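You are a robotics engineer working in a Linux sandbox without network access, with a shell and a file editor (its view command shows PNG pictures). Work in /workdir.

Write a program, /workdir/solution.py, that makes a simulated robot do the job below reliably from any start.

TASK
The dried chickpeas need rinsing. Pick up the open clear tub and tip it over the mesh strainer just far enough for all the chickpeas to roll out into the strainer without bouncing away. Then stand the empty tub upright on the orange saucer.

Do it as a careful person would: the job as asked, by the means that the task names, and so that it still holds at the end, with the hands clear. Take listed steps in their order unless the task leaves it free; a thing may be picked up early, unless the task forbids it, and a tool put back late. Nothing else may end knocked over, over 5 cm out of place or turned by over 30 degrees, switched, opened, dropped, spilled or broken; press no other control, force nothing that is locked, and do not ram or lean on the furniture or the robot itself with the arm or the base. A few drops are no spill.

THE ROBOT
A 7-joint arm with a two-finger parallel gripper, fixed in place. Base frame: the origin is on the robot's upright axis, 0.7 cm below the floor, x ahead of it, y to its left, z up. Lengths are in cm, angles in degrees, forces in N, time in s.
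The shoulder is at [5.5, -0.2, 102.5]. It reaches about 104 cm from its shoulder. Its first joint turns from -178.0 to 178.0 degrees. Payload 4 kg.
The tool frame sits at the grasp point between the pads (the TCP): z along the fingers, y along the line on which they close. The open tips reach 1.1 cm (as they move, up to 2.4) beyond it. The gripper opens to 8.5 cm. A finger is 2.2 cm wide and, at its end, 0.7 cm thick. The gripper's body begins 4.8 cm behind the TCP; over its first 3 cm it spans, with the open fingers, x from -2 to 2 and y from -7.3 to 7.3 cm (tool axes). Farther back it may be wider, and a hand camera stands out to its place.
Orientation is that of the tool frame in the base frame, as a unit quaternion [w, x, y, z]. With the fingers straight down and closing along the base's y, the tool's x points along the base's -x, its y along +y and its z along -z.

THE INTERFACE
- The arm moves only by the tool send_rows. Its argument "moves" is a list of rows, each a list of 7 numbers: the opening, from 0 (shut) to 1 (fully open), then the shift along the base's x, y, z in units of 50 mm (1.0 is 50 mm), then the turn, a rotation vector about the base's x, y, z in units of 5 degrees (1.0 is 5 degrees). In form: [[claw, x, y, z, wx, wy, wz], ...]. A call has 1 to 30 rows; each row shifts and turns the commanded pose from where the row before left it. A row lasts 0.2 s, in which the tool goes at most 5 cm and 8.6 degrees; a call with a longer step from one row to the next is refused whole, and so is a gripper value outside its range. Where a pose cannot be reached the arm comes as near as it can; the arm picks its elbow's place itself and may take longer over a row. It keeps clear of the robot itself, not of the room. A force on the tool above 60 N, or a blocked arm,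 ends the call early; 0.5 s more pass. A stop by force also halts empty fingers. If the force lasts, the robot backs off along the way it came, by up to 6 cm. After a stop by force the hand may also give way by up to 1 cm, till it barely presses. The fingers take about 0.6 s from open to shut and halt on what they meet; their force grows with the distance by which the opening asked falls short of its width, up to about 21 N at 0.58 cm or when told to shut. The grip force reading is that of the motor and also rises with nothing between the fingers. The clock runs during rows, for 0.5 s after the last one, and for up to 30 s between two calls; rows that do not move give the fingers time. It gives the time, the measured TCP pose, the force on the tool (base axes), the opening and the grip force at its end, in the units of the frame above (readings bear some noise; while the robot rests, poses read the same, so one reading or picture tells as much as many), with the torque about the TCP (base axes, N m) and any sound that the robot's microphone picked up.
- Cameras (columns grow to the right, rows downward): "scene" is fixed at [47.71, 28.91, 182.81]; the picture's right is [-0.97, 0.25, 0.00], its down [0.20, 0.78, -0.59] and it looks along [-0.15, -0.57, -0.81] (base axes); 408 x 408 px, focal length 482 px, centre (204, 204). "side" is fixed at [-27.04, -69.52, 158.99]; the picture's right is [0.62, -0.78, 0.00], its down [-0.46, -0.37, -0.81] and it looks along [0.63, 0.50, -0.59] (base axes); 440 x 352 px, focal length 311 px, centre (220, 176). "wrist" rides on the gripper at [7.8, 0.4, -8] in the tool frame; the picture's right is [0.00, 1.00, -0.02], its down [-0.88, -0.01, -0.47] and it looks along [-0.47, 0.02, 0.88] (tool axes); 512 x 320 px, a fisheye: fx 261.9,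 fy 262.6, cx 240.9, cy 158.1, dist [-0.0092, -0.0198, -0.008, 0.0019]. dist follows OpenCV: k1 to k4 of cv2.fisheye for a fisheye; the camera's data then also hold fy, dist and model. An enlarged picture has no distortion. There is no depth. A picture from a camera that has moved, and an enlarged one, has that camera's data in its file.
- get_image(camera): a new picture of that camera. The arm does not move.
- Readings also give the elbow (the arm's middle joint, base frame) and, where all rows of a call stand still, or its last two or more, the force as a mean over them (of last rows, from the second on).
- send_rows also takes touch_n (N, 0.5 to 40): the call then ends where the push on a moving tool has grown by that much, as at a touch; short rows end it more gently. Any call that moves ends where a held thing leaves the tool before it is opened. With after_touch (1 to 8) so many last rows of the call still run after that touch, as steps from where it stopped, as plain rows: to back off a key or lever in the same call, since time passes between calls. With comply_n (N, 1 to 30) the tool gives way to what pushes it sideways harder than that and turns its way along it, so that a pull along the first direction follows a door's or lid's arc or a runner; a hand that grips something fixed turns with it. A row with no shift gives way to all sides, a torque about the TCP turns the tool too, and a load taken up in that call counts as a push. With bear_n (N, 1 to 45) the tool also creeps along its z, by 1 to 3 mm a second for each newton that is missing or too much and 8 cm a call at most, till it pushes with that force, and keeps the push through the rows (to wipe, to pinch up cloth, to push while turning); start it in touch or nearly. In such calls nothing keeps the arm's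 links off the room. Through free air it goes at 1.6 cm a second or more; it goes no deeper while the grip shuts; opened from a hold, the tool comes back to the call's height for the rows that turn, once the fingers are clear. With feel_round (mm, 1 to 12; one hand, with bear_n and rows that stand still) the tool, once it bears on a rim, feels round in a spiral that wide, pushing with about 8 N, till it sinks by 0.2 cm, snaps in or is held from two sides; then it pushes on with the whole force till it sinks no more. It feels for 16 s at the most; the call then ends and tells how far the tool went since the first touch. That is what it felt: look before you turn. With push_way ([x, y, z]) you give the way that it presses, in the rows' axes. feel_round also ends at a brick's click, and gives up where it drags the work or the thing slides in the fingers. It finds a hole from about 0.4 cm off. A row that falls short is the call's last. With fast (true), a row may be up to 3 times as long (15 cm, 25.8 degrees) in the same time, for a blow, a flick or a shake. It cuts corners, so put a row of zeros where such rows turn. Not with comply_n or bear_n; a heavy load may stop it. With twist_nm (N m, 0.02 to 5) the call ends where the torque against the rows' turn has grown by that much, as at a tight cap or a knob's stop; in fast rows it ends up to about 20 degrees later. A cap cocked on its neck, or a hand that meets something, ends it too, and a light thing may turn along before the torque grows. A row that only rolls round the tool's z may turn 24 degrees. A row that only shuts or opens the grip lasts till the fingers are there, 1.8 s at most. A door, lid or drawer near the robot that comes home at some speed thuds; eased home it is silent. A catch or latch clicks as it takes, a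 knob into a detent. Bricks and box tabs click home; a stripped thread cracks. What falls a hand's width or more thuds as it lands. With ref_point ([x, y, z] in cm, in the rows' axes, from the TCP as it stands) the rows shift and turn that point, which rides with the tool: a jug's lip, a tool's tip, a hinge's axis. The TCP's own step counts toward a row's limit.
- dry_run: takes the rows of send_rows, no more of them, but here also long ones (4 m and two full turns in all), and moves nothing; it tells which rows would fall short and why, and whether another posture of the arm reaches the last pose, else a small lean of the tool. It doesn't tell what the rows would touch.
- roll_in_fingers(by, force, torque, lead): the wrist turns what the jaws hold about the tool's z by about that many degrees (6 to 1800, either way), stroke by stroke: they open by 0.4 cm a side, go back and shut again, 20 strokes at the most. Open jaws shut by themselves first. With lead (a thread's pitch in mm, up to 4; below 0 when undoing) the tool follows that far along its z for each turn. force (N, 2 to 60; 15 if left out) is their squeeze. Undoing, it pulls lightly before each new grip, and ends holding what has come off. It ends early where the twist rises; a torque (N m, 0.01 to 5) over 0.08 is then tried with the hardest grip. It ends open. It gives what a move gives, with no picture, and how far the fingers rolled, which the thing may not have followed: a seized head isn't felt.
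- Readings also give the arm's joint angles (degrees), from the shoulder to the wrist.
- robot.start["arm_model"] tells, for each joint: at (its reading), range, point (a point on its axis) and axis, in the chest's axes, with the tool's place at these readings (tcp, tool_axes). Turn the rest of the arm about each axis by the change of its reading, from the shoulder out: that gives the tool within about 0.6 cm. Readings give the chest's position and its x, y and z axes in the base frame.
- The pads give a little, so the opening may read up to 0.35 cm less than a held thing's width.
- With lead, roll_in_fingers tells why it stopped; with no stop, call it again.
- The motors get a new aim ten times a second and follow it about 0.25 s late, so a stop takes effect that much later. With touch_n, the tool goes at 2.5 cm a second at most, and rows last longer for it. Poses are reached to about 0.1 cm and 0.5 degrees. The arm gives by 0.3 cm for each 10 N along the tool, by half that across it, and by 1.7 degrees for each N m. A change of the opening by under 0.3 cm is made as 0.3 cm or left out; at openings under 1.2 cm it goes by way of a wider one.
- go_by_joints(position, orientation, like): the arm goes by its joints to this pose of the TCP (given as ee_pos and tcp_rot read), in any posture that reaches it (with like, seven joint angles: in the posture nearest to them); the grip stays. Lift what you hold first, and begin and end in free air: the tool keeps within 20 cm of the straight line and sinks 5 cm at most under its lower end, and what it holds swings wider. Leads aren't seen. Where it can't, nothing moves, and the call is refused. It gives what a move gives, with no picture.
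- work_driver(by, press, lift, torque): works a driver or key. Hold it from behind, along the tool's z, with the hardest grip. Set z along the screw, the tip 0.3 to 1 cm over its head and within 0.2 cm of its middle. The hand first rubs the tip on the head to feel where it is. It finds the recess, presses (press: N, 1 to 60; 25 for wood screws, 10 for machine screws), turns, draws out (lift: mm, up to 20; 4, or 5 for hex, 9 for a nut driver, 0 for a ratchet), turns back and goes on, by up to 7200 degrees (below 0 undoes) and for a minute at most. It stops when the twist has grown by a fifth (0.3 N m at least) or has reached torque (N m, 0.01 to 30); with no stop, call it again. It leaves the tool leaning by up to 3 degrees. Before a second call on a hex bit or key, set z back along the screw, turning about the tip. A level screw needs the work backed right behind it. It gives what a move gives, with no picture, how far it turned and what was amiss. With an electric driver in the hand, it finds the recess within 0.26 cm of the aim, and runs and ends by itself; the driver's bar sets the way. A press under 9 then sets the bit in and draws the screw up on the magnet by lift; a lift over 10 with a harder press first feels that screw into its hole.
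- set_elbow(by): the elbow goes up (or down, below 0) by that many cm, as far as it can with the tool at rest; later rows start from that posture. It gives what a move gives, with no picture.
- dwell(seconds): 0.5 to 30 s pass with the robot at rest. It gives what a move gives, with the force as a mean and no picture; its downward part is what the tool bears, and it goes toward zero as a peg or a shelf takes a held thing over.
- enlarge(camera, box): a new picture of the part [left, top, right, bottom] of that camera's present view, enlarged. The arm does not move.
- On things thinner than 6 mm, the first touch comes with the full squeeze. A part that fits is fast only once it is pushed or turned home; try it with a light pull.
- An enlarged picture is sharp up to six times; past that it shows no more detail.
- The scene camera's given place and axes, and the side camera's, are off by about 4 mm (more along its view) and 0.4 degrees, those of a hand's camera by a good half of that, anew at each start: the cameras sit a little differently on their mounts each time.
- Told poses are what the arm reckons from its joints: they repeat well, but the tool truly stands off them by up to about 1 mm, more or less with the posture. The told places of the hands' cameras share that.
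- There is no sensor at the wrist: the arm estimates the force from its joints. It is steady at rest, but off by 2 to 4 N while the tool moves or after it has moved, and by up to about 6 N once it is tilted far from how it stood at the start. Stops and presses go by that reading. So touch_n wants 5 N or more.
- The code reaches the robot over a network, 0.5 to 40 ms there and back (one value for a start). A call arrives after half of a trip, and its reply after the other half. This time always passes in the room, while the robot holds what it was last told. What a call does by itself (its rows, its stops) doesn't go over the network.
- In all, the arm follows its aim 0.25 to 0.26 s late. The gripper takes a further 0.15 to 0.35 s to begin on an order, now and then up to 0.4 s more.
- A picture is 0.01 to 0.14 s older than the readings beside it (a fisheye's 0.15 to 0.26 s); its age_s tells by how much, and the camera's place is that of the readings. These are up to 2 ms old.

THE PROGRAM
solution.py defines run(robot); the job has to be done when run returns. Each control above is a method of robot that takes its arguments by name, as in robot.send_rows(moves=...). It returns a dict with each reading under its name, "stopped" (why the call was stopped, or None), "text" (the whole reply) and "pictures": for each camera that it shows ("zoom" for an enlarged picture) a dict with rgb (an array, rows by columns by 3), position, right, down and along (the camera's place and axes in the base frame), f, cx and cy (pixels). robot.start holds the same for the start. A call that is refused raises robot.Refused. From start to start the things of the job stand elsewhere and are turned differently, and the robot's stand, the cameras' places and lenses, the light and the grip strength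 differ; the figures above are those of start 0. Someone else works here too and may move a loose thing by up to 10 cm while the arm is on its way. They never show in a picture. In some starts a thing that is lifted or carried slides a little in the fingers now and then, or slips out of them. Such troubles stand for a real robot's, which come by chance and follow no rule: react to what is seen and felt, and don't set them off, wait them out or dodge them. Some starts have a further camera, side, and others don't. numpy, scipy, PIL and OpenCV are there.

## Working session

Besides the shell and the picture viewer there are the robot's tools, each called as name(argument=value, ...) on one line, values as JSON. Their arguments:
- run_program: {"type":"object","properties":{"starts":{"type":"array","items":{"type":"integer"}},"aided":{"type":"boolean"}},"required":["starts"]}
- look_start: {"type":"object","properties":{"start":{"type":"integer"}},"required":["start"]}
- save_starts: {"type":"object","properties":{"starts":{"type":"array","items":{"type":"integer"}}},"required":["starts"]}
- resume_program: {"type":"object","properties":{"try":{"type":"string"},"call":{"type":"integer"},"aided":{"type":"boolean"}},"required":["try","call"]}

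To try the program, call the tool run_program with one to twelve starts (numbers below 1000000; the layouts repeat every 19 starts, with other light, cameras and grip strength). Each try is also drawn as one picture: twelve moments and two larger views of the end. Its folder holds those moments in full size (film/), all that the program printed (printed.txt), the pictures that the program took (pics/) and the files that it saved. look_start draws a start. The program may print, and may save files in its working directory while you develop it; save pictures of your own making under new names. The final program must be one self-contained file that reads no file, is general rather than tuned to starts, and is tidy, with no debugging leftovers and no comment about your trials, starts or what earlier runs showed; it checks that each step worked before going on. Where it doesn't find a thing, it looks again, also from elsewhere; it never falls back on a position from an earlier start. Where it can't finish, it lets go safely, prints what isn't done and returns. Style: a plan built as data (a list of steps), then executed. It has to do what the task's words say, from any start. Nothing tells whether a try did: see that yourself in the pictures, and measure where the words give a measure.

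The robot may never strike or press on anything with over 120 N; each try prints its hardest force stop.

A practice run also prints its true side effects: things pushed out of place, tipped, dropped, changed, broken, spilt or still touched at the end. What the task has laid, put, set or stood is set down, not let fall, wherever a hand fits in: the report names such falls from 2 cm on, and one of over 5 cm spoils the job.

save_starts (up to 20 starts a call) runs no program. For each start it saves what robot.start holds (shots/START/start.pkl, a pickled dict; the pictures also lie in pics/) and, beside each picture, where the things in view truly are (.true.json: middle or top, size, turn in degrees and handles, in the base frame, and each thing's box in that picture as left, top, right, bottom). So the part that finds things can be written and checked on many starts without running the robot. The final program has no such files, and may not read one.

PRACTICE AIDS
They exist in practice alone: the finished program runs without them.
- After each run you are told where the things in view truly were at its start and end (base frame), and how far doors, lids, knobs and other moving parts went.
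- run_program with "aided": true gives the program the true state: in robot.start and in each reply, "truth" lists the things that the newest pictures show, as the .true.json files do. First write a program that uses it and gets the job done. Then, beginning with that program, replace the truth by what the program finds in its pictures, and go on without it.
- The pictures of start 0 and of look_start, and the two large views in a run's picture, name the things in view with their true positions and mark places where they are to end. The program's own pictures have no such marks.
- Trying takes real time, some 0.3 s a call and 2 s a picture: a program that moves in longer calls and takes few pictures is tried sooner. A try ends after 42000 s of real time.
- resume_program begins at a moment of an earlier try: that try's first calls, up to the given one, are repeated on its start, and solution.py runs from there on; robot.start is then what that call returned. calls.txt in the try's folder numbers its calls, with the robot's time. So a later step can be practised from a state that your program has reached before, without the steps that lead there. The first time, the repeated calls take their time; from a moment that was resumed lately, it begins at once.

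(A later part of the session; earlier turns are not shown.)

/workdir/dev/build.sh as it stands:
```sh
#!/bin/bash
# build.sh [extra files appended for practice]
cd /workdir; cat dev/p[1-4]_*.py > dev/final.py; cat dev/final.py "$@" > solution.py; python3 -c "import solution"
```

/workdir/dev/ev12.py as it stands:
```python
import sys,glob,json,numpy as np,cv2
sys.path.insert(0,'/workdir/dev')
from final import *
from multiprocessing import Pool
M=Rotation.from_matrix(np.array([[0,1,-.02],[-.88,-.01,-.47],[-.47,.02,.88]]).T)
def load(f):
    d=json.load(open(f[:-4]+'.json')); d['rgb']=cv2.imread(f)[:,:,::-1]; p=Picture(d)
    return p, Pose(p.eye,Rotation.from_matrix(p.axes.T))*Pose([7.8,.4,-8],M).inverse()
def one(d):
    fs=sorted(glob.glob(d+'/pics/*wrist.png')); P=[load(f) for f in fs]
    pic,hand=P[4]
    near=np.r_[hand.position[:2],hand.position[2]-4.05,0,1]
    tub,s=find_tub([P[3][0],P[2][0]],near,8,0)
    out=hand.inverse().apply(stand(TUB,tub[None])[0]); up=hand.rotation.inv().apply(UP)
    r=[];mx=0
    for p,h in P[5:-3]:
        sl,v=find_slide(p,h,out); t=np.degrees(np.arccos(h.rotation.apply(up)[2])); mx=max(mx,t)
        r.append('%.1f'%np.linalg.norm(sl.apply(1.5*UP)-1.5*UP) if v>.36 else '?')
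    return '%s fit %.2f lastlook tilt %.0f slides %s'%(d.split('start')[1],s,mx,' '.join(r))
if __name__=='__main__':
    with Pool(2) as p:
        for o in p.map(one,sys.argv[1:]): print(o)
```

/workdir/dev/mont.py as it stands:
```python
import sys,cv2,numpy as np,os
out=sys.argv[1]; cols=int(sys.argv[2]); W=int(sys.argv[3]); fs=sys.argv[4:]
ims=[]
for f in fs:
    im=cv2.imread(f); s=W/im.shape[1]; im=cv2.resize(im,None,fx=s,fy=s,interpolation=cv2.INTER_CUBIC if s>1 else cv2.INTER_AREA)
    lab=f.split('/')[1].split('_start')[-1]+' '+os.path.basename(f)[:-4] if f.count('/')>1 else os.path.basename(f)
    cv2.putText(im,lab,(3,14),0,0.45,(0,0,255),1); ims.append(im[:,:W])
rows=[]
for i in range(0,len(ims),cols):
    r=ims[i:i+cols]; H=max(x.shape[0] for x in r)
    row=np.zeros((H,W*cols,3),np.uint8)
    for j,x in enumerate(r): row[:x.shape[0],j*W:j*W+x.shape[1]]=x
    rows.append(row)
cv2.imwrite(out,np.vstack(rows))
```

run_program(starts=[1900,1901,1904,1909,1912,1917], aided=true)

```text
start 1900: the program ran to its end; ended at 167 s after 110 calls; force stops 0; side effects: none; picture: runs/021_start1900/film.png
truly, at the start (base frame, cm): food tub middle [44.5, -34.5, 90.0], turned 144.0 degrees; mesh strainer middle [57.1, -16.8, 93.0], turned -34.0 degrees; saucer middle [16.8, -47.5, 87.7], turned -153.0 degrees
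truly, at the end (base frame, cm): food tub middle [16.7, -47.6, 91.7], turned 1.0 degrees; mesh strainer middle [57.1, -16.8, 93.0], turned -34.0 degrees; saucer middle [16.8, -47.5, 87.7], turned -153.0 degrees; bottom light switch middle [67.5, -9.6, 136.6], turned to 20.0 degrees (shut 0.0, open 20.0); middle light switch middle [67.5, -9.6, 139.0], turned to 20.0 degrees (shut 0.0, open 20.0); top light switch middle [67.5, -9.6, 141.4], turned to 20.0 degrees (shut 0.0, open 20.0); wine bottle middle [67.3, -34.0, 103.6], turned -22.0 degrees; wine bottle middle [75.2, -24.7, 103.6], turned -98.0 degrees; melamine plate middle [68.4, -51.2, 120.2], turned -49.0 degrees; melamine plate middle [65.0, -53.8, 119.4], turned -48.0 degrees; peppercorn jar middle [66.0, -43.7, 95.9], turned -53.0 degrees; melamine plate middle [58.1, -59.3, 118.6], turned -50.0 degrees
truly, parts that move: bottom light switch turns from 0 (shut) to 20 (open) degrees: 20 at the start, 20 to 20 on the way, 20 at the end; middle light switch turns from 0 (shut) to 20 (open) degrees: 20 at the start, 20 to 20 on the way, 20 at the end; top light switch turns from 0 (shut) to 20 (open) degrees: 20 at the start, 20 to 20 on the way, 20 at the end
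Done: the tub is emptied and stands on the saucer.

start 1901: the program ran to its end; ended at 160 s after 110 calls; force stops 0; side effects: none; picture: runs/021_start1901/film.png
truly, at the start (base frame, cm): food tub middle [54.9, -19.1, 88.4], turned -38.0 degrees; mesh strainer middle [67.7, -4.2, 91.4], turned -31.0 degrees; saucer middle [50.9, -36.8, 86.2], turned 127.0 degrees; bottom light switch middle [76.5, 4.2, 135.0], turned to 20.0 degrees (shut 0.0, open 20.0); middle light switch middle [76.5, 4.2, 137.4], turned to 20.0 degrees (shut 0.0, open 20.0); top light switch middle [76.5, 4.2, 139.8], turned to 20.0 degrees (shut 0.0, open 20.0)
truly, at the end (base frame, cm): food tub middle [51.0, -36.8, 90.1], turned 120.0 degrees; mesh strainer middle [67.7, -4.2, 91.4], turned -31.0 degrees; saucer middle [50.9, -36.8, 86.2], turned 127.0 degrees; bottom light switch middle [76.5, 4.2, 135.0], turned to 20.0 degrees (shut 0.0, open 20.0); middle light switch middle [76.5, 4.2, 137.4], turned to 20.0 degrees (shut 0.0, open 20.0); top light switch middle [76.5, 4.2, 139.8], turned to 20.0 degrees (shut 0.0, open 20.0); wine bottle middle [80.4, -18.4, 102.0], turned -103.0 degrees
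truly, parts that move: bottom light switch turns from 0 (shut) to 20 (open) degrees: 20 at the start, 20 to 20 on the way, 20 at the end; middle light switch turns from 0 (shut) to 20 (open) degrees: 20 at the start, 20 to 20 on the way, 20 at the end; top light switch turns from 0 (shut) to 20 (open) degrees: 20 at the start, 20 to 20 on the way, 20 at the end
Done: the tub is emptied and stands on the saucer.

start 1904: the program ran to its end; ended at 153 s after 110 calls; force stops 0; side effects: none; picture: runs/021_start1904/film.png
truly, at the start (base frame, cm): food tub middle [41.5, -35.7, 88.6], turned 33.0 degrees; mesh strainer middle [59.8, -21.9, 91.6], turned -44.0 degrees; saucer middle [26.6, -49.3, 86.4], turned 153.0 degrees
truly, at the end (base frame, cm): food tub middle [26.6, -49.4, 90.4], turned -15.0 degrees; mesh strainer middle [59.8, -21.9, 91.6], turned -44.0 degrees; saucer middle [26.7, -49.3, 86.4], turned 153.0 degrees; bottom light switch middle [68.7, -14.5, 135.2], turned to 20.0 degrees (shut 0.0, open 20.0); middle light switch middle [68.7, -14.5, 137.6], turned to 20.0 degrees (shut 0.0, open 20.0); top light switch middle [68.7, -14.5, 140.0], turned to 20.0 degrees (shut 0.0, open 20.0); wine bottle middle [67.8, -38.1, 102.3], turned -78.0 degrees; wine bottle middle [77.6, -30.8, 102.3], turned -100.0 degrees; peppercorn jar middle [65.0, -49.2, 94.5], turned -51.0 degrees
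truly, parts that move: bottom light switch turns from 0 (shut) to 20 (open) degrees: 20 at the start, 20 to 20 on the way, 20 at the end; middle light switch turns from 0 (shut) to 20 (open) degrees: 20 at the start, 20 to 20 on the way, 20 at the end; top light switch turns from 0 (shut) to 20 (open) degrees: 20 at the start, 20 to 20 on the way, 20 at the end
Done: the tub is emptied and stands on the saucer.

start 1909: the program ran to its end; ended at 163 s after 110 calls; force stops 0; side effects: none; picture: runs/021_start1909/film.png
truly, at the start (base frame, cm): food tub middle [46.0, -38.0, 89.7], turned 155.0 degrees; mesh strainer middle [59.6, -15.1, 92.7], turned -55.0 degrees; saucer middle [32.4, -48.6, 87.4], turned 124.0 degrees; bottom light switch middle [69.5, -6.8, 136.2], turned to 20.0 degrees (shut 0.0, open 20.0); middle light switch middle [69.5, -6.8, 138.6], turned to 20.0 degrees (shut 0.0, open 20.0); top light switch middle [69.5, -6.8, 141.0], turned to 20.0 degrees (shut 0.0, open 20.0)
truly, at the end (base frame, cm): food tub middle [32.7, -48.7, 91.4], turned 150.0 degrees; mesh strainer middle [59.6, -15.1, 92.7], turned -55.0 degrees; saucer middle [32.3, -48.4, 87.4], turned 124.0 degrees; bottom light switch middle [69.5, -6.8, 136.2], turned to 20.0 degrees (shut 0.0, open 20.0); middle light switch middle [69.5, -6.8, 138.6], turned to 20.0 degrees (shut 0.0, open 20.0); top light switch middle [69.5, -6.8, 141.0], turned to 20.0 degrees (shut 0.0, open 20.0); wine bottle middle [74.2, -31.7, 103.3], turned -43.0 degrees; wine bottle middle [80.1, -22.1, 103.3], turned -94.0 degrees; melamine plate middle [74.9, -48.0, 119.9], turned -42.0 degrees; melamine plate middle [71.8, -51.0, 119.1], turned -42.0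 degrees
truly, parts that move: bottom light switch turns from 0 (shut) to 20 (open) degrees: 20 at the start, 20 to 20 on the way, 20 at the end; middle light switch turns from 0 (shut) to 20 (open) degrees: 20 at the start, 20 to 20 on the way, 20 at the end; top light switch turns from 0 (shut) to 20 (open) degrees: 20 at the start, 20 to 20 on the way, 20 at the end
Done: the tub is emptied and stands on the saucer.

start 1912: the program ran to its end; ended at 173 s after 110 calls; force stops 0; side effects: none; picture: runs/021_start1912/film.png
truly, at the start (base frame, cm): food tub middle [56.6, -35.1, 89.1], turned -65.0 degrees; mesh strainer middle [64.8, -10.2, 92.1], turned -51.0 degrees; saucer middle [36.7, -45.1, 86.9], turned -121.0 degrees; bottom light switch middle [73.3, -0.3, 135.7], turned to 20.0 degrees (shut 0.0, open 20.0); middle light switch middle [73.3, -0.3, 138.1], turned to 20.0 degrees (shut 0.0, open 20.0); top light switch middle [73.3, -0.3, 140.5], turned to 20.0 degrees (shut 0.0, open 20.0)
truly, at the end (base frame, cm): food tub middle [36.7, -45.0, 90.8], turned -45.0 degrees; mesh strainer middle [64.8, -10.2, 92.1], turned -51.0 degrees; saucer middle [36.7, -45.1, 86.9], turned -122.0 degrees; bottom light switch middle [73.3, -0.3, 135.7], turned to 20.0 degrees (shut 0.0, open 20.0); middle light switch middle [73.3, -0.3, 138.1], turned to 20.0 degrees (shut 0.0, open 20.0); top light switch middle [73.3, -0.3, 140.5], turned to 20.0 degrees (shut 0.0, open 20.0); wine bottle middle [78.2, -22.6, 102.7], turned -67.0 degrees
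truly, parts that move: bottom light switch turns from 0 (shut) to 20 (open) degrees: 20 at the start, 20 to 20 on the way, 20 at the end; middle light switch turns from 0 (shut) to 20 (open) degrees: 20 at the start, 20 to 20 on the way, 20 at the end; top light switch turns from 0 (shut) to 20 (open) degrees: 20 at the start, 20 to 20 on the way, 20 at the end
Done: the tub is emptied and stands on the saucer.

start 1917: the program ran to its end; ended at 159 s after 110 calls; force stops 0; side effects: none; picture: runs/021_start1917/film.png
truly, at the start (base frame, cm): food tub middle [46.3, -24.5, 89.8], turned 129.0 degrees; mesh strainer middle [62.5, -10.2, 92.8], turned -58.0 degrees; saucer middle [35.4, -50.1, 87.6], turned -111.0 degrees; bottom light switch middle [72.4, -1.6, 136.4], turned to 20.0 degrees (shut 0.0, open 20.0); middle light switch middle [72.4, -1.6, 138.8], turned to 20.0 degrees (shut 0.0, open 20.0)
truly, at the end (base frame, cm): food tub middle [35.4, -50.3, 91.5], turned -90.0 degrees; mesh strainer middle [62.5, -10.2, 92.8], turned -58.0 degrees; saucer middle [35.4, -50.0, 87.6], turned -111.0 degrees; bottom light switch middle [72.4, -1.6, 136.4], turned to 20.0 degrees (shut 0.0, open 20.0); middle light switch middle [72.4, -1.6, 138.8], turned to 20.0 degrees (shut 0.0, open 20.0); wine bottle middle [74.7, -24.2, 103.4], turned -54.0 degrees; peppercorn jar middle [73.2, -34.4, 95.7], turned -137.0 degrees; wine bottle middle [82.0, -16.0, 103.4], turned -84.0 degrees; melamine plate middle [74.1, -45.9, 119.2], turned -43.0 degrees; melamine plate middle [77.2, -43.0, 120.0], turned -43.0 degrees; melamine plate middle [67.7, -52.0, 118.5], turned -44.0 degrees
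truly, parts that move: bottom light switch turns from 0 (shut) to 20 (open) degrees: 20 at the start, 20 to 20 on the way, 20 at the end; middle light switch turns from 0 (shut) to 20 (open) degrees: 20 at the start, 20 to 20 on the way, 20 at the end; top light switch turns from 0 (shut) to 20 (open) degrees: 20 at the start, 20 to 20 on the way, 20 at the end
Done: the tub is emptied and stands on the saucer.
```

```bash
cd /workdir && for d in runs/021_*; do echo $d; grep -B3 -E "peas False tilt 1(18|19|20)" $d/log.txt | cut -c1-110; done; grep -c SHORT runs/021_*/log.txt; dev/build.sh; awk 'length>120' solution.py; grep -n -i -E "truth|pickle|open\(|practice" solution.py; tail -16 solution.py
```

```text
runs/021_start1900
 107.9    peas False tilt 116
 109.7     send [54.06, -15.47, 110.86] [25, 52, 23, 139, -58, -103, 73] [3.0, -4.7, -0.8] 0.4   
 111.4     send [54.05, -15.5, 110.86] [28, 52, 27, 139, -58, -101, 72] [1.5, -3.5, 1.1] 0.4   
 113.9    peas False tilt 119
runs/021_start1901
 104.2    peas False tilt 116
 106.1     send [66.04, -4.1, 110.08] [22, 53, 13, 124, -41, -106, 84] [1.4, -2.2, 0.0] 0.31   
 107.8     send [66.01, -4.09, 110.07] [25, 53, 17, 124, -43, -104, 82] [1.0, 0.8, -0.5] 0.31   
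 110.3    peas False tilt 119
runs/021_start1904
 100.7    peas False tilt 116
 102.5     send [56.38, -20.4, 109.72] [16, 55, 26, 136, -48, -105, 69] [2.8, -0.4, 1.2] 0.38   
 104.2     send [56.31, -20.44, 109.73] [19, 56, 29, 136, -49, -102, 67] [2.3, 2.5, 0.2] 0.38   
 106.8    peas False tilt 119
runs/021_start1909
 109.4    peas False tilt 116
 111.1     send [56.2, -13.7, 110.69] [26, 53, 25, 138, -54, -104, 70] [0.8, 6.5, -1.8] 0.41   
 112.9     send [56.19, -13.65, 110.68] [29, 54, 29, 138, -54, -101, 68] [0.0, 4.9, -2.2] 0.41   
 115.4    peas False tilt 119
runs/021_start1912
 117.1    peas False tilt 116
 119.0     send [63.54, -8.3, 110.55] [52, 71, 62, 127, -54, -69, -124] [-0.3, -3.7, -5.6] 0.29   
 120.7     send [63.51, -8.34, 110.52] [52, 71, 61, 127, -54, -69, -124] [-3.6, -3.1, -4.6] 0.29   
 123.2    peas False tilt 119
runs/021_start1917
 103.8    peas False tilt 116
 105.8     send [60.58, -8.2, 110.0] [32, 52, 27, 133, -50, -98, -107] [-5.7, -0.6, 2.8] 0.41   
 107.5     send [60.63, -8.15, 110.0] [32, 52, 26, 133, -50, -98, -106] [-5.4, -1.8, 2.5] 0.41   
 110.0    peas False tilt 119
runs/021_start1900/log.txt:0
runs/021_start1901/log.txt:0
runs/021_start1904/log.txt:0
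runs/021_start1909/log.txt:0
runs/021_start1912/log.txt:0
runs/021_start1917/log.txt:0
    Step("free the hand", Job.let_go),
]
ATTEMPTS = 8


def run(robot):
    """Work through the plan; after a setback, free the hand and go through the plan again from the top."""
    job = Job(robot)
    for _ in range(ATTEMPTS):
        undone = list(dropwhile(job.carry_out, PLAN))
        if not undone:
            print("Done: the tub is emptied and stands on the saucer.")
            return
        for step in RECOVERY:
            job.carry_out(step)
    print("Not done: " + "; ".join(step.aim for step in undone if step.needed(job)) + ".")
```

run_program(starts=[380000,380001,380002,380003,380004,380005,380006,380007,380008,380009,380010,380011])

```text
start 380000: the program ran to its end; ended at 223 s after 135 calls; force stops 0; side effects: none; picture: runs/022_start380000/film.png
truly, at the start (base frame, cm): food tub middle [44.5, -34.5, 90.0], turned 144.0 degrees; mesh strainer middle [57.1, -16.8, 93.0], turned -34.0 degrees; saucer middle [16.8, -47.5, 87.7], turned -153.0 degrees
truly, at the end (base frame, cm): food tub middle [16.7, -47.5, 91.7], turned 1.0 degrees; mesh strainer middle [57.1, -16.8, 93.0], turned -34.0 degrees; saucer middle [16.8, -47.5, 87.7], turned -153.0 degrees; bottom light switch middle [67.5, -9.6, 136.6], turned to 20.0 degrees (shut 0.0, open 20.0); middle light switch middle [67.5, -9.6, 139.0], turned to 20.0 degrees (shut 0.0, open 20.0); top light switch middle [67.5, -9.6, 141.4], turned to 20.0 degrees (shut 0.0, open 20.0); wine bottle middle [67.3, -34.0, 103.6], turned -22.0 degrees; wine bottle middle [75.2, -24.7, 103.6], turned -98.0 degrees; melamine plate middle [68.4, -51.2, 120.2], turned -49.0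 degrees; melamine plate middle [65.0, -53.8, 119.4], turned -48.0 degrees; peppercorn jar middle [66.0, -43.7, 95.9], turned -53.0 degrees; melamine plate middle [58.1, -59.3, 118.6], turned -50.0 degrees
truly, parts that move: bottom light switch turns from 0 (shut) to 20 (open) degrees: 20 at the start, 20 to 20 on the way, 20 at the end; middle light switch turns from 0 (shut) to 20 (open) degrees: 20 at the start, 20 to 20 on the way, 20 at the end; top light switch turns from 0 (shut) to 20 (open) degrees: 20 at the start, 20 to 20 on the way, 20 at the end
Could not carry the tub over the strainer: the tub has slid too far in the fingers.
Done: the tub is emptied and stands on the saucer.

start 380001: the program ran to its end; ended at 128 s after 83 calls; force stops 0; side effects: none; picture: runs/022_start380001/film.png
truly, at the start (base frame, cm): food tub middle [54.9, -19.1, 88.4], turned -38.0 degrees; mesh strainer middle [67.7, -4.2, 91.4], turned -31.0 degrees; saucer middle [50.9, -36.8, 86.2], turned 127.0 degrees; bottom light switch middle [76.5, 4.2, 135.0], turned to 20.0 degrees (shut 0.0, open 20.0); middle light switch middle [76.5, 4.2, 137.4], turned to 20.0 degrees (shut 0.0, open 20.0); top light switch middle [76.5, 4.2, 139.8], turned to 20.0 degrees (shut 0.0, open 20.0)
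truly, at the end (base frame, cm): food tub middle [51.0, -36.7, 90.1], turned -75.0 degrees; mesh strainer middle [67.7, -4.2, 91.4], turned -31.0 degrees; saucer middle [51.0, -36.9, 86.2], turned 127.0 degrees; bottom light switch middle [76.5, 4.2, 135.0], turned to 20.0 degrees (shut 0.0, open 20.0); middle light switch middle [76.5, 4.2, 137.4], turned to 20.0 degrees (shut 0.0, open 20.0); top light switch middle [76.5, 4.2, 139.8], turned to 20.0 degrees (shut 0.0, open 20.0); wine bottle middle [80.4, -18.4, 102.0], turned -103.0 degrees
truly, parts that move: bottom light switch turns from 0 (shut) to 20 (open) degrees: 20 at the start, 20 to 20 on the way, 20 at the end; middle light switch turns from 0 (shut) to 20 (open) degrees: 20 at the start, 20 to 20 on the way, 20 at the end; top light switch turns from 0 (shut) to 20 (open) degrees: 20 at the start, 20 to 20 on the way, 20 at the end
Done: the tub is emptied and stands on the saucer.

start 380002: the program ran to its end; ended at 148 s after 91 calls; force stops 0; side effects: none; picture: runs/022_start380002/film.png
truly, at the start (base frame, cm): food tub middle [43.9, -39.2, 89.8], turned -61.0 degrees; mesh strainer middle [61.6, -20.1, 92.9], turned -53.0 degrees; saucer middle [36.7, -59.4, 87.6], turned 132.0 degrees; bottom light switch middle [70.5, -13.1, 136.4], turned to 20.0 degrees (shut 0.0, open 20.0); middle light switch middle [70.5, -13.1, 138.8], turned to 20.0 degrees (shut 0.0, open 20.0); top light switch middle [70.5, -13.1, 141.2], turned to 20.0 degrees (shut 0.0, open 20.0)
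truly, at the end (base frame, cm): food tub middle [37.1, -59.4, 91.6], turned -30.0 degrees; mesh strainer middle [61.6, -20.1, 92.9], turned -53.0 degrees; saucer middle [36.7, -59.4, 87.6], turned 132.0 degrees; bottom light switch middle [70.5, -13.1, 136.4], turned to 20.0 degrees (shut 0.0, open 20.0); middle light switch middle [70.5, -13.1, 138.8], turned to 20.0 degrees (shut 0.0, open 20.0); top light switch middle [70.5, -13.1, 141.2], turned to 20.0 degrees (shut 0.0, open 20.0); wine bottle middle [72.1, -34.5, 103.5], turned -71.0 degrees; wine bottle middle [79.3, -29.5, 103.5], turned -101.0 degrees
truly, parts that move: bottom light switch turns from 0 (shut) to 20 (open) degrees: 20 at the start, 20 to 20 on the way, 20 at the end; middle light switch turns from 0 (shut) to 20 (open) degrees: 20 at the start, 20 to 20 on the way, 20 at the end; top light switch turns from 0 (shut) to 20 (open) degrees: 20 at the start, 20 to 20 on the way, 20 at the end
Done: the tub is emptied and stands on the saucer.

start 380003: the program ran to its end; ended at 131 s after 87 calls; force stops 0; side effects: none; picture: runs/022_start380003/film.png
truly, at the start (base frame, cm): food tub middle [51.8, -24.6, 89.3], turned -120.0 degrees; mesh strainer middle [67.6, -4.8, 92.3], turned -47.0 degrees; saucer middle [47.7, -47.9, 87.0], turned 117.0 degrees; bottom light switch middle [75.7, 5.5, 135.8], turned to 20.0 degrees (shut 0.0, open 20.0); middle light switch middle [75.7, 5.5, 138.2], turned to 20.0 degrees (shut 0.0, open 20.0); top light switch middle [75.7, 5.5, 140.6], turned to 20.0 degrees (shut 0.0, open 20.0)
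truly, at the end (base frame, cm): food tub middle [47.8, -47.9, 91.0], turned 165.0 degrees; mesh strainer middle [67.6, -4.8, 92.3], turned -47.0 degrees; saucer middle [47.6, -47.9, 87.0], turned 118.0 degrees; bottom light switch middle [75.7, 5.5, 135.8], turned to 20.0 degrees (shut 0.0, open 20.0); middle light switch middle [75.7, 5.5, 138.2], turned to 20.0 degrees (shut 0.0, open 20.0); top light switch middle [75.7, 5.5, 140.6], turned to 20.0 degrees (shut 0.0, open 20.0); wine bottle middle [81.6, -18.9, 102.9], turned -68.0 degrees
truly, parts that move: bottom light switch turns from 0 (shut) to 20 (open) degrees: 20 at the start, 20 to 20 on the way, 20 at the end; middle light switch turns from 0 (shut) to 20 (open) degrees: 20 at the start, 20 to 20 on the way, 20 at the end; top light switch turns from 0 (shut) to 20 (open) degrees: 20 at the start, 20 to 20 on the way, 20 at the end
Done: the tub is emptied and stands on the saucer.

start 380004: the program ran to its end; ended at 134 s after 87 calls; force stops 0; side effects: none; picture: runs/022_start380004/film.png
truly, at the start (base frame, cm): food tub middle [41.5, -35.7, 88.6], turned 33.0 degrees; mesh strainer middle [59.8, -21.9, 91.6], turned -44.0 degrees; saucer middle [26.6, -49.3, 86.4], turned 153.0 degrees; bottom light switch middle [68.7, -14.5, 135.2], turned to 20.0 degrees (shut 0.0, open 20.0); middle light switch middle [68.7, -14.5, 137.6], turned to 20.0 degrees (shut 0.0, open 20.0); top light switch middle [68.7, -14.5, 140.0], turned to 20.0 degrees (shut 0.0, open 20.0)
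truly, at the end (base frame, cm): food tub middle [26.6, -49.2, 90.4], turned -166.0 degrees; mesh strainer middle [59.8, -21.9, 91.6], turned -44.0 degrees; saucer middle [26.6, -49.4, 86.4], turned 152.0 degrees; bottom light switch middle [68.7, -14.5, 135.2], turned to 20.0 degrees (shut 0.0, open 20.0); middle light switch middle [68.7, -14.5, 137.6], turned to 20.0 degrees (shut 0.0, open 20.0); top light switch middle [68.7, -14.5, 140.0], turned to 20.0 degrees (shut 0.0, open 20.0); wine bottle middle [67.8, -38.1, 102.3], turned -78.0 degrees; wine bottle middle [77.6, -30.8, 102.3], turned -100.0 degrees; peppercorn jar middle [65.0, -49.2, 94.5], turned -51.0 degrees; melamine plate middle [69.8, -56.0, 118.8], turned -49.0 degrees; melamine plate middle [66.4, -58.7, 118.0], turned -48.0 degrees
truly, parts that move: bottom light switch turns from 0 (shut) to 20 (open) degrees: 20 at the start, 20 to 20 on the way, 20 at the end; middle light switch turns from 0 (shut) to 20 (open) degrees: 20 at the start, 20 to 20 on the way, 20 at the end; top light switch turns from 0 (shut) to 20 (open) degrees: 20 at the start, 20 to 20 on the way, 20 at the end
Done: the tub is emptied and stands on the saucer.

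start 380005: the program ran to its end; ended at 138 s after 87 calls; force stops 0; side effects: none; picture: runs/022_start380005/film.png
truly, at the start (base frame, cm): food tub middle [59.6, -35.8, 90.2], turned 160.0 degrees; mesh strainer middle [68.2, -11.9, 93.2], turned -55.0 degrees; saucer middle [43.7, -56.0, 87.9], turned -121.0 degrees
truly, at the end (base frame, cm): food tub middle [43.8, -56.0, 91.9], turned 166.0 degrees; mesh strainer middle [68.2, -11.9, 93.2], turned -55.0 degrees; saucer middle [43.7, -56.0, 87.9], turned -122.0 degrees; bottom light switch middle [77.3, -3.8, 136.8], turned to 20.0 degrees (shut 0.0, open 20.0); middle light switch middle [77.3, -3.8, 139.2], turned to 20.0 degrees (shut 0.0, open 20.0); top light switch middle [77.3, -3.8, 141.6], turned to 20.0 degrees (shut 0.0, open 20.0); wine bottle middle [77.8, -29.2, 103.8], turned -101.0 degrees
truly, parts that move: bottom light switch turns from 0 (shut) to 20 (open) degrees: 20 at the start, 20 to 20 on the way, 20 at the end; middle light switch turns from 0 (shut) to 20 (open) degrees: 20 at the start, 20 to 20 on the way, 20 at the end; top light switch turns from 0 (shut) to 20 (open) degrees: 20 at the start, 20 to 20 on the way, 20 at the end
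Done: the tub is emptied and stands on the saucer.

start 380006: the program ran to its end; ended at 132 s after 87 calls; force stops 0; side effects: none; picture: runs/022_start380006/film.png
truly, at the start (base frame, cm): food tub middle [48.6, -32.8, 89.4], turned -8.0 degrees; mesh strainer middle [65.2, -17.6, 92.4], turned -53.0 degrees; saucer middle [31.0, -51.6, 87.2], turned -139.0 degrees
truly, at the end (base frame, cm): food tub middle [31.3, -51.5, 91.1], turned -1.0 degrees; mesh strainer middle [65.2, -17.6, 92.4], turned -53.0 degrees; saucer middle [30.9, -51.6, 87.2], turned -139.0 degrees; bottom light switch middle [74.7, -8.3, 136.0], turned to 20.0 degrees (shut 0.0, open 20.0); middle light switch middle [74.7, -8.3, 138.4], turned to 20.0 degrees (shut 0.0, open 20.0); top light switch middle [74.7, -8.3, 140.8], turned to 20.0 degrees (shut 0.0, open 20.0); wine bottle middle [78.5, -29.4, 103.0], turned -65.0 degrees
truly, parts that move: bottom light switch turns from 0 (shut) to 20 (open) degrees: 20 at the start, 20 to 20 on the way, 20 at the end; middle light switch turns from 0 (shut) to 20 (open) degrees: 20 at the start, 20 to 20 on the way, 20 at the end; top light switch turns from 0 (shut) to 20 (open) degrees: 20 at the start, 20 to 20 on the way, 20 at the end
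Done: the tub is emptied and stands on the saucer.

start 380007: the program ran to its end; ended at 140 s after 91 calls; force stops 0; side effects: none; picture: runs/022_start380007/film.png
truly, at the start (base frame, cm): food tub middle [60.4, -41.3, 89.7], turned 143.0 degrees; mesh strainer middle [65.4, -12.0, 92.8], turned -37.0 degrees; saucer middle [36.8, -46.7, 87.5], turned -154.0 degrees
truly, at the end (base frame, cm): food tub middle [36.8, -46.7, 91.5], turned 179.0 degrees; mesh strainer middle [65.4, -12.0, 92.8], turned -37.0 degrees; saucer middle [36.8, -46.7, 87.5], turned -154.0 degrees; bottom light switch middle [74.1, -1.6, 136.3], turned to 20.0 degrees (shut 0.0, open 20.0); middle light switch middle [74.1, -1.6, 138.7], turned to 20.0 degrees (shut 0.0, open 20.0); wine bottle middle [78.7, -24.2, 103.4], turned -104.0 degrees
truly, parts that move: bottom light switch turns from 0 (shut) to 20 (open) degrees: 20 at the start, 20 to 20 on the way, 20 at the end; middle light switch turns from 0 (shut) to 20 (open) degrees: 20 at the start, 20 to 20 on the way, 20 at the end; top light switch turns from 0 (shut) to 20 (open) degrees: 20 at the start, 20 to 20 on the way, 20 at the end
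Done: the tub is emptied and stands on the saucer.

start 380008: the program ran to its end; ended at 129 s after 81 calls; force stops 0; side effects: none; picture: runs/022_start380008/film.png
truly, at the start (base frame, cm): food tub middle [53.7, -34.9, 90.2], turned 109.0 degrees; mesh strainer middle [66.7, -11.0, 93.3], turned -34.0 degrees; saucer middle [43.7, -49.3, 88.0], turned 121.0 degrees; bottom light switch middle [73.9, -2.0, 136.8], turned to 20.0 degrees (shut 0.0, open 20.0); middle light switch middle [73.9, -2.0, 139.2], turned to 20.0 degrees (shut 0.0, open 20.0); top light switch middle [73.9, -2.0, 141.6], turned to 20.0 degrees (shut 0.0, open 20.0)
truly, at the end (base frame, cm): food tub middle [43.5, -49.1, 92.0], turned 60.0 degrees; mesh strainer middle [66.7, -11.0, 93.3], turned -34.0 degrees; saucer middle [43.7, -49.3, 88.0], turned 121.0 degrees; bottom light switch middle [73.9, -2.0, 136.8], turned to 20.0 degrees (shut 0.0, open 20.0); middle light switch middle [73.9, -2.0, 139.2], turned to 20.0 degrees (shut 0.0, open 20.0); top light switch middle [73.9, -2.0, 141.6], turned to 20.0 degrees (shut 0.0, open 20.0); wine bottle middle [78.8, -26.2, 103.9], turned -66.0 degrees
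truly, parts that move: bottom light switch turns from 0 (shut) to 20 (open) degrees: 20 at the start, 20 to 20 on the way, 20 at the end; middle light switch turns from 0 (shut) to 20 (open) degrees: 20 at the start, 20 to 20 on the way, 20 at the end; top light switch turns from 0 (shut) to 20 (open) degrees: 20 at the start, 20 to 20 on the way, 20 at the end
Done: the tub is emptied and stands on the saucer.

start 380009: the program ran to its end; ended at 136 s after 87 calls; force stops 0; side effects: none; picture: runs/022_start380009/film.png
truly, at the start (base frame, cm): food tub middle [46.0, -38.0, 89.7], turned 155.0 degrees; mesh strainer middle [59.6, -15.1, 92.7], turned -55.0 degrees; saucer middle [32.4, -48.6, 87.4], turned 124.0 degrees
truly, at the end (base frame, cm): food tub middle [32.7, -48.5, 91.4], turned 149.0 degrees; mesh strainer middle [59.6, -15.1, 92.7], turned -55.0 degrees; saucer middle [32.4, -48.4, 87.4], turned 125.0 degrees; bottom light switch middle [69.5, -6.8, 136.2], turned to 20.0 degrees (shut 0.0, open 20.0); middle light switch middle [69.5, -6.8, 138.6], turned to 20.0 degrees (shut 0.0, open 20.0); top light switch middle [69.5, -6.8, 141.0], turned to 20.0 degrees (shut 0.0, open 20.0); wine bottle middle [74.2, -31.7, 103.3], turned -43.0 degrees; wine bottle middle [80.1, -22.0, 103.3], turned -94.0 degrees; melamine plate middle [71.8, -51.0, 119.1], turned -42.0 degrees; melamine plate middle [74.9, -48.0, 119.9], turned -42.0 degrees
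truly, parts that move: bottom light switch turns from 0 (shut) to 20 (open) degrees: 20 at the start, 20 to 20 on the way, 20 at the end; middle light switch turns from 0 (shut) to 20 (open) degrees: 20 at the start, 20 to 20 on the way, 20 at the end; top light switch turns from 0 (shut) to 20 (open) degrees: 20 at the start, 20 to 20 on the way, 20 at the end
Done: the tub is emptied and stands on the saucer.

start 380010: the program ran to its end; ended at 133 s after 87 calls; force stops 0; side effects: none; picture: runs/022_start380010/film.png
truly, at the start (base frame, cm): food tub middle [53.9, -30.9, 89.7], turned 165.0 degrees; mesh strainer middle [64.2, -5.9, 92.7], turned -57.0 degrees; saucer middle [37.2, -44.5, 87.5], turned 48.0 degrees
truly, at the end (base frame, cm): food tub middle [37.4, -44.4, 91.4], turned 180.0 degrees; mesh strainer middle [64.2, -5.9, 92.7], turned -57.0 degrees; saucer middle [37.2, -44.5, 87.5], turned 48.0 degrees; bottom light switch middle [73.6, 4.1, 136.3], turned to 20.0 degrees (shut 0.0, open 20.0); middle light switch middle [73.6, 4.1, 138.7], turned to 20.0 degrees (shut 0.0, open 20.0); top light switch middle [73.6, 4.1, 141.1], turned to 20.0 degrees (shut 0.0, open 20.0); wine bottle middle [78.8, -16.7, 103.3], turned -61.0 degrees; peppercorn jar middle [76.4, -30.1, 95.6], turned -114.0 degrees; wine bottle middle [84.0, -9.4, 103.3], turned -89.0 degrees; melamine plate middle [78.6, -39.9, 119.1], turned -39.0 degrees; melamine plate middle [81.5, -36.7, 119.9], turned -39.0 degrees; melamine plate middle [72.7, -46.5, 118.4], turned -40.0 degrees
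truly, parts that move: bottom light switch turns from 0 (shut) to 20 (open) degrees: 20 at the start, 20 to 20 on the way, 20 at the end; middle light switch turns from 0 (shut) to 20 (open) degrees: 20 at the start, 20 to 20 on the way, 20 at the end; top light switch turns from 0 (shut) to 20 (open) degrees: 20 at the start, 20 to 20 on the way, 20 at the end
Done: the tub is emptied and stands on the saucer.

start 380011: the program ran to its end; ended at 148 s after 91 calls; force stops 0; side effects: none; picture: runs/022_start380011/film.png
truly, at the start (base frame, cm): food tub middle [59.4, -34.1, 89.4], turned 51.0 degrees; mesh strainer middle [65.5, -5.1, 92.4], turned -36.0 degrees; saucer middle [46.4, -46.7, 87.1], turned -7.0 degrees
truly, at the end (base frame, cm): food tub middle [46.5, -46.8, 91.1], turned 59.0 degrees; mesh strainer middle [65.5, -5.1, 92.4], turned -36.0 degrees; saucer middle [46.4, -46.7, 87.1], turned -8.0 degrees; bottom light switch middle [73.5, 3.5, 135.9], turned to 20.0 degrees (shut 0.0, open 20.0); middle light switch middle [73.5, 3.5, 138.3], turned to 20.0 degrees (shut 0.0, open 20.0); top light switch middle [73.5, 3.5, 140.7], turned to 20.0 degrees (shut 0.0, open 20.0); wine bottle middle [79.0, -17.3, 103.0], turned -60.0 degrees; peppercorn jar middle [75.5, -30.9, 95.2], turned -101.0 degrees; wine bottle middle [85.2, -11.0, 103.0], turned -90.0 degrees
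truly, parts that move: bottom light switch turns from 0 (shut) to 20 (open) degrees: 20 at the start, 20 to 20 on the way, 20 at the end; middle light switch turns from 0 (shut) to 20 (open) degrees: 20 at the start, 20 to 20 on the way, 20 at the end; top light switch turns from 0 (shut) to 20 (open) degrees: 20 at the start, 20 to 20 on the way, 20 at the end
Done: the tub is emptied and stands on the saucer.
```

run_program(starts=[380012,380013,380014,380015,380016,380017,380018])

```text
start 380012: the program ran to its end; ended at 138 s after 83 calls; force stops 0; side effects: none; picture: runs/023_start380012/film.png
truly, at the start (base frame, cm): food tub middle [56.6, -35.1, 89.1], turned -65.0 degrees; mesh strainer middle [64.8, -10.2, 92.1], turned -51.0 degrees; saucer middle [36.7, -45.1, 86.9], turned -121.0 degrees
truly, at the end (base frame, cm): food tub middle [36.5, -44.9, 90.8], turned 150.0 degrees; mesh strainer middle [64.8, -10.2, 92.1], turned -51.0 degrees; saucer middle [36.7, -45.1, 86.9], turned -121.0 degrees; bottom light switch middle [73.3, -0.3, 135.7], turned to 20.0 degrees (shut 0.0, open 20.0); middle light switch middle [73.3, -0.3, 138.1], turned to 20.0 degrees (shut 0.0, open 20.0); top light switch middle [73.3, -0.3, 140.5], turned to 20.0 degrees (shut 0.0, open 20.0); wine bottle middle [78.2, -22.6, 102.7], turned -67.0 degrees
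truly, parts that move: bottom light switch turns from 0 (shut) to 20 (open) degrees: 20 at the start, 20 to 20 on the way, 20 at the end; middle light switch turns from 0 (shut) to 20 (open) degrees: 20 at the start, 20 to 20 on the way, 20 at the end; top light switch turns from 0 (shut) to 20 (open) degrees: 20 at the start, 20 to 20 on the way, 20 at the end
Done: the tub is emptied and stands on the saucer.

start 380013: the program ran to its end; ended at 143 s after 83 calls; force stops 0; side effects: none; picture: runs/023_start380013/film.png
truly, at the start (base frame, cm): food tub middle [57.4, -36.3, 89.6], turned 113.0 degrees; mesh strainer middle [68.0, -11.6, 92.6], turned -58.0 degrees; saucer middle [51.3, -52.6, 87.3], turned 44.0 degrees
truly, at the end (base frame, cm): food tub middle [51.3, -52.8, 91.3], turned 14.0 degrees; mesh strainer middle [68.0, -11.6, 92.6], turned -58.0 degrees; saucer middle [51.3, -52.7, 87.3], turned 44.0 degrees; bottom light switch middle [76.7, -1.2, 136.2], turned to 20.0 degrees (shut 0.0, open 20.0); middle light switch middle [76.7, -1.2, 138.6], turned to 20.0 degrees (shut 0.0, open 20.0); wine bottle middle [80.7, -25.5, 103.2], turned -42.0 degrees
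truly, parts that move: bottom light switch turns from 0 (shut) to 20 (open) degrees: 20 at the start, 20 to 20 on the way, 20 at the end; middle light switch turns from 0 (shut) to 20 (open) degrees: 20 at the start, 20 to 20 on the way, 20 at the end; top light switch turns from 0 (shut) to 20 (open) degrees: 20 at the start, 20 to 20 on the way, 20 at the end
Done: the tub is emptied and stands on the saucer.

start 380014: the program ran to its end; ended at 150 s after 93 calls; force stops 0; side effects: none; picture: runs/023_start380014/film.png
truly, at the start (base frame, cm): food tub middle [55.1, -37.0, 90.2], turned -42.0 degrees; mesh strainer middle [63.8, -14.2, 93.2], turned -56.0 degrees; saucer middle [38.7, -55.6, 88.0], turned -58.0 degrees; bottom light switch middle [73.5, -5.7, 136.8], turned to 20.0 degrees (shut 0.0, open 20.0); middle light switch middle [73.5, -5.7, 139.2], turned to 20.0 degrees (shut 0.0, open 20.0); top light switch middle [73.5, -5.7, 141.6], turned to 20.0 degrees (shut 0.0, open 20.0)
truly, at the end (base frame, cm): food tub middle [38.9, -55.9, 91.9], turned -30.0 degrees; mesh strainer middle [63.8, -14.2, 93.2], turned -56.0 degrees; saucer middle [38.7, -55.6, 88.0], turned -58.0 degrees; bottom light switch middle [73.5, -5.7, 136.8], turned to 20.0 degrees (shut 0.0, open 20.0); middle light switch middle [73.5, -5.7, 139.2], turned to 20.0 degrees (shut 0.0, open 20.0); top light switch middle [73.5, -5.7, 141.6], turned to 20.0 degrees (shut 0.0, open 20.0); wine bottle middle [77.3, -26.8, 103.8], turned -65.0 degrees
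truly, parts that move: bottom light switch turns from 0 (shut) to 20 (open) degrees: 20 at the start, 20 to 20 on the way, 20 at the end; middle light switch turns from 0 (shut) to 20 (open) degrees: 20 at the start, 20 to 20 on the way, 20 at the end; top light switch turns from 0 (shut) to 20 (open) degrees: 20 at the start, 20 to 20 on the way, 20 at the end
Done: the tub is emptied and stands on the saucer.

start 380015: the program ran to its end; ended at 136 s after 87 calls; force stops 0; side effects: none; picture: runs/023_start380015/film.png
truly, at the start (base frame, cm): food tub middle [59.0, -35.7, 89.7], turned -40.0 degrees; mesh strainer middle [65.3, -10.3, 92.7], turned -39.0 degrees; saucer middle [41.1, -53.4, 87.5], turned 177.0 degrees
truly, at the end (base frame, cm): food tub middle [41.0, -53.5, 91.4], turned -15.0 degrees; mesh strainer middle [65.3, -10.3, 92.7], turned -39.0 degrees; saucer middle [41.2, -53.4, 87.5], turned 176.0 degrees; bottom light switch middle [74.0, -2.2, 136.3], turned to 20.0 degrees (shut 0.0, open 20.0); middle light switch middle [74.0, -2.2, 138.7], turned to 20.0 degrees (shut 0.0, open 20.0); top light switch middle [74.0, -2.2, 141.1], turned to 20.0 degrees (shut 0.0, open 20.0); wine bottle middle [79.1, -25.1, 103.3], turned -51.0 degrees
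truly, parts that move: bottom light switch turns from 0 (shut) to 20 (open) degrees: 20 at the start, 20 to 20 on the way, 20 at the end; middle light switch turns from 0 (shut) to 20 (open) degrees: 20 at the start, 20 to 20 on the way, 20 at the end; top light switch turns from 0 (shut) to 20 (open) degrees: 20 at the start, 20 to 20 on the way, 20 at the end
Done: the tub is emptied and stands on the saucer.

start 380016: the program ran to its end; ended at 140 s after 91 calls; force stops 0; side effects: none; picture: runs/023_start380016/film.png
truly, at the start (base frame, cm): food tub middle [49.4, -31.9, 88.7], turned -168.0 degrees; mesh strainer middle [64.7, -15.0, 91.7], turned -29.0 degrees; saucer middle [45.7, -60.3, 86.5], turned 137.0 degrees; bottom light switch middle [73.8, -4.7, 135.3], turned to 20.0 degrees (shut 0.0, open 20.0); middle light switch middle [73.8, -4.7, 137.7], turned to 20.0 degrees (shut 0.0, open 20.0); top light switch middle [73.8, -4.7, 140.1], turned to 20.0 degrees (shut 0.0, open 20.0)
truly, at the end (base frame, cm): food tub middle [45.8, -60.4, 90.4], turned 150.0 degrees; mesh strainer middle [64.7, -15.0, 91.7], turned -29.0 degrees; saucer middle [45.7, -60.3, 86.5], turned 137.0 degrees; bottom light switch middle [73.8, -4.7, 135.3], turned to 20.0 degrees (shut 0.0, open 20.0); middle light switch middle [73.8, -4.7, 137.7], turned to 20.0 degrees (shut 0.0, open 20.0); top light switch middle [73.8, -4.7, 140.1], turned to 20.0 degrees (shut 0.0, open 20.0); wine bottle middle [79.1, -25.5, 102.3], turned -61.0 degrees
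truly, parts that move: bottom light switch turns from 0 (shut) to 20 (open) degrees: 20 at the start, 20 to 20 on the way, 20 at the end; middle light switch turns from 0 (shut) to 20 (open) degrees: 20 at the start, 20 to 20 on the way, 20 at the end; top light switch turns from 0 (shut) to 20 (open) degrees: 20 at the start, 20 to 20 on the way, 20 at the end
Done: the tub is emptied and stands on the saucer.

start 380017: the program ran to its end; ended at 136 s after 91 calls; force stops 0; side effects: none; picture: runs/023_start380017/film.png
truly, at the start (base frame, cm): food tub middle [46.3, -24.5, 89.8], turned 129.0 degrees; mesh strainer middle [62.5, -10.2, 92.8], turned -58.0 degrees; saucer middle [35.4, -50.1, 87.6], turned -111.0 degrees; bottom light switch middle [72.4, -1.6, 136.4], turned to 20.0 degrees (shut 0.0, open 20.0); middle light switch middle [72.4, -1.6, 138.8], turned to 20.0 degrees (shut 0.0, open 20.0); top light switch middle [72.4, -1.6, 141.2], turned to 20.0 degrees (shut 0.0, open 20.0)
truly, at the end (base frame, cm): food tub middle [35.3, -50.3, 91.5], turned -90.0 degrees; mesh strainer middle [62.5, -10.2, 92.8], turned -58.0 degrees; saucer middle [35.4, -50.1, 87.6], turned -110.0 degrees; bottom light switch middle [72.4, -1.6, 136.4], turned to 20.0 degrees (shut 0.0, open 20.0); middle light switch middle [72.4, -1.6, 138.8], turned to 20.0 degrees (shut 0.0, open 20.0); top light switch middle [72.4, -1.6, 141.2], turned to 20.0 degrees (shut 0.0, open 20.0); wine bottle middle [74.7, -24.2, 103.4], turned -54.0 degrees; peppercorn jar middle [73.2, -34.4, 95.7], turned -137.0 degrees; wine bottle middle [82.0, -16.0, 103.4], turned -84.0 degrees; melamine plate middle [74.1, -45.9, 119.2], turned -43.0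 degrees; melamine plate middle [77.2, -43.0, 120.0], turned -43.0 degrees; melamine plate middle [67.7, -52.0, 118.5], turned -44.0 degrees
truly, parts that move: bottom light switch turns from 0 (shut) to 20 (open) degrees: 20 at the start, 20 to 20 on the way, 20 at the end; middle light switch turns from 0 (shut) to 20 (open) degrees: 20 at the start, 20 to 20 on the way, 20 at the end; top light switch turns from 0 (shut) to 20 (open) degrees: 20 at the start, 20 to 20 on the way, 20 at the end
Done: the tub is emptied and stands on the saucer.

start 380018: the program ran to its end; ended at 136 s after 87 calls; force stops 0; side effects: none; picture: runs/023_start380018/film.png
truly, at the start (base frame, cm): food tub middle [47.8, -33.8, 90.0], turned 0.0 degrees; mesh strainer middle [63.9, -14.1, 93.1], turned -64.0 degrees; saucer middle [37.6, -56.0, 87.8], turned -44.0 degrees; bottom light switch middle [73.9, -5.4, 136.6], turned to 20.0 degrees (shut 0.0, open 20.0); middle light switch middle [73.9, -5.4, 139.0], turned to 20.0 degrees (shut 0.0, open 20.0); top light switch middle [73.9, -5.4, 141.4], turned to 20.0 degrees (shut 0.0, open 20.0)
truly, at the end (base frame, cm): food tub middle [37.7, -56.0, 91.8], turned -29.0 degrees; mesh strainer middle [63.9, -14.1, 93.1], turned -64.0 degrees; saucer middle [37.4, -56.0, 87.8], turned -44.0 degrees; bottom light switch middle [73.9, -5.4, 136.6], turned to 20.0 degrees (shut 0.0, open 20.0); middle light switch middle [73.9, -5.4, 139.0], turned to 20.0 degrees (shut 0.0, open 20.0); top light switch middle [73.9, -5.4, 141.4], turned to 20.0 degrees (shut 0.0, open 20.0); wine bottle middle [75.7, -31.0, 103.7], turned -37.0 degrees; wine bottle middle [81.7, -20.2, 103.7], turned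 -91.0 degrees; melamine plate middle [72.3, -49.6, 119.4], turned -47.0 degrees; melamine plate middle [75.7, -46.9, 120.2], turned -48.0 degrees; melamine plate middle [65.5, -55.3, 118.7], turned -48.0 degrees
truly, parts that move: bottom light switch turns from 0 (shut) to 20 (open) degrees: 20 at the start, 20 to 20 on the way, 20 at the end; middle light switch turns from 0 (shut) to 20 (open) degrees: 20 at the start, 20 to 20 on the way, 20 at the end; top light switch turns from 0 (shut) to 20 (open) degrees: 20 at the start, 20 to 20 on the way, 20 at the end
Done: the tub is emptied and stands on the saucer.
```

```bash
cd /workdir && f=""; for d in runs/022_start* runs/023_start*; do f="$f $(ls $d/pics/*zoom*.png | tail -2 | tr '\n' ' ')"; done; python3 dev/mont.py dev/m.png 8 230 $f
f=""; for d in runs/022_start* runs/023_start*; do f="$f $(ls $d/pics/*wrist*.png | tail -1 | tr '\n' ' ')"; done; python3 dev/mont.py dev/m2.png 4 450 $f; python3 dev/ev12.py runs/022_start* runs/023_start*; cmp solution.py runs/023_start380018/solution.py && cmp solution.py dev/final.py && echo same
```

```text
380000 fit 0.61 lastlook tilt 107 slides 0.3 0.8 1.8 2.9 3.7 ? ? 8.2 0.4 0.5 1.0 1.1 0.9 0.9 0.8 0.6 0.7 0.7 0.9 2.1 2.5
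380001 fit 0.61 lastlook tilt 103 slides 0.2 0.2 0.3 0.3 0.4 0.3 0.1 0.3 0.3 0.3
380002 fit 0.55 lastlook tilt 106 slides 0.3 0.4 0.5 0.4 0.5 0.5 0.6 0.6 0.5 0.6 1.2 1.6
380003 fit 0.59 lastlook tilt 103 slides 0.5 0.5 0.4 0.5 0.6 0.6 0.5 0.5 0.5 1.7 1.8
380004 fit 0.60 lastlook tilt 103 slides 0.6 0.6 0.6 0.7 0.6 0.6 0.6 0.5 0.6 0.6 0.6
380005 fit 0.58 lastlook tilt 104 slides 0.6 0.5 0.6 0.8 0.7 0.7 0.5 0.6 0.7 0.5 0.7
380006 fit 0.58 lastlook tilt 105 slides 0.3 0.2 0.2 0.2 0.3 0.3 0.3 0.3 0.2 0.3 0.3
380007 fit 0.58 lastlook tilt 108 slides 0.4 0.2 0.2 0.3 0.2 0.3 0.3 0.3 0.3 0.3 0.4 0.2
380008 fit 0.68 lastlook tilt 100 slides 0.5 0.4 0.6 0.3 0.6 0.5 0.5 0.8 0.6
380009 fit 0.54 lastlook tilt 104 slides 0.7 0.7 0.6 0.2 0.7 1.0 0.7 0.6 0.6 0.6 0.3
380010 fit 0.58 lastlook tilt 104 slides 0.6 0.4 0.9 0.8 0.8 0.8 0.8 0.6 0.4 0.6 0.6
380011 fit 0.63 lastlook tilt 109 slides 0.5 0.5 0.5 0.3 0.3 0.3 0.4 0.1 0.1 0.3 1.2 1.0
380012 fit 0.56 lastlook tilt 103 slides 0.3 0.3 1.1 0.7 1.2 0.9 1.0 0.5 1.6 1.5
380013 fit 0.58 lastlook tilt 102 slides 0.4 0.3 0.7 0.2 0.8 0.8 0.3 0.2 0.3 0.2
380014 fit 0.48 lastlook tilt 106 slides 0.4 0.4 0.4 0.6 0.7 0.8 0.8 0.6 1.0 1.0 1.3 1.5
380015 fit 0.57 lastlook tilt 105 slides 0.2 0.2 0.7 0.3 0.3 0.3 0.7 0.4 0.6 1.5 2.0
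380016 fit 0.64 lastlook tilt 107 slides 0.2 0.3 0.8 0.3 0.2 0.4 0.5 0.3 0.5 0.3 0.4 0.6
380017 fit 0.55 lastlook tilt 107 slides 0.4 0.4 0.4 0.7 0.6 0.5 0.5 0.5 0.4 0.7 0.6 0.5
380018 fit 0.63 lastlook tilt 104 slides 0.2 0.3 0.4 1.2 0.9 0.9 0.2 0.4 1.2 2.3 2.1
same
```

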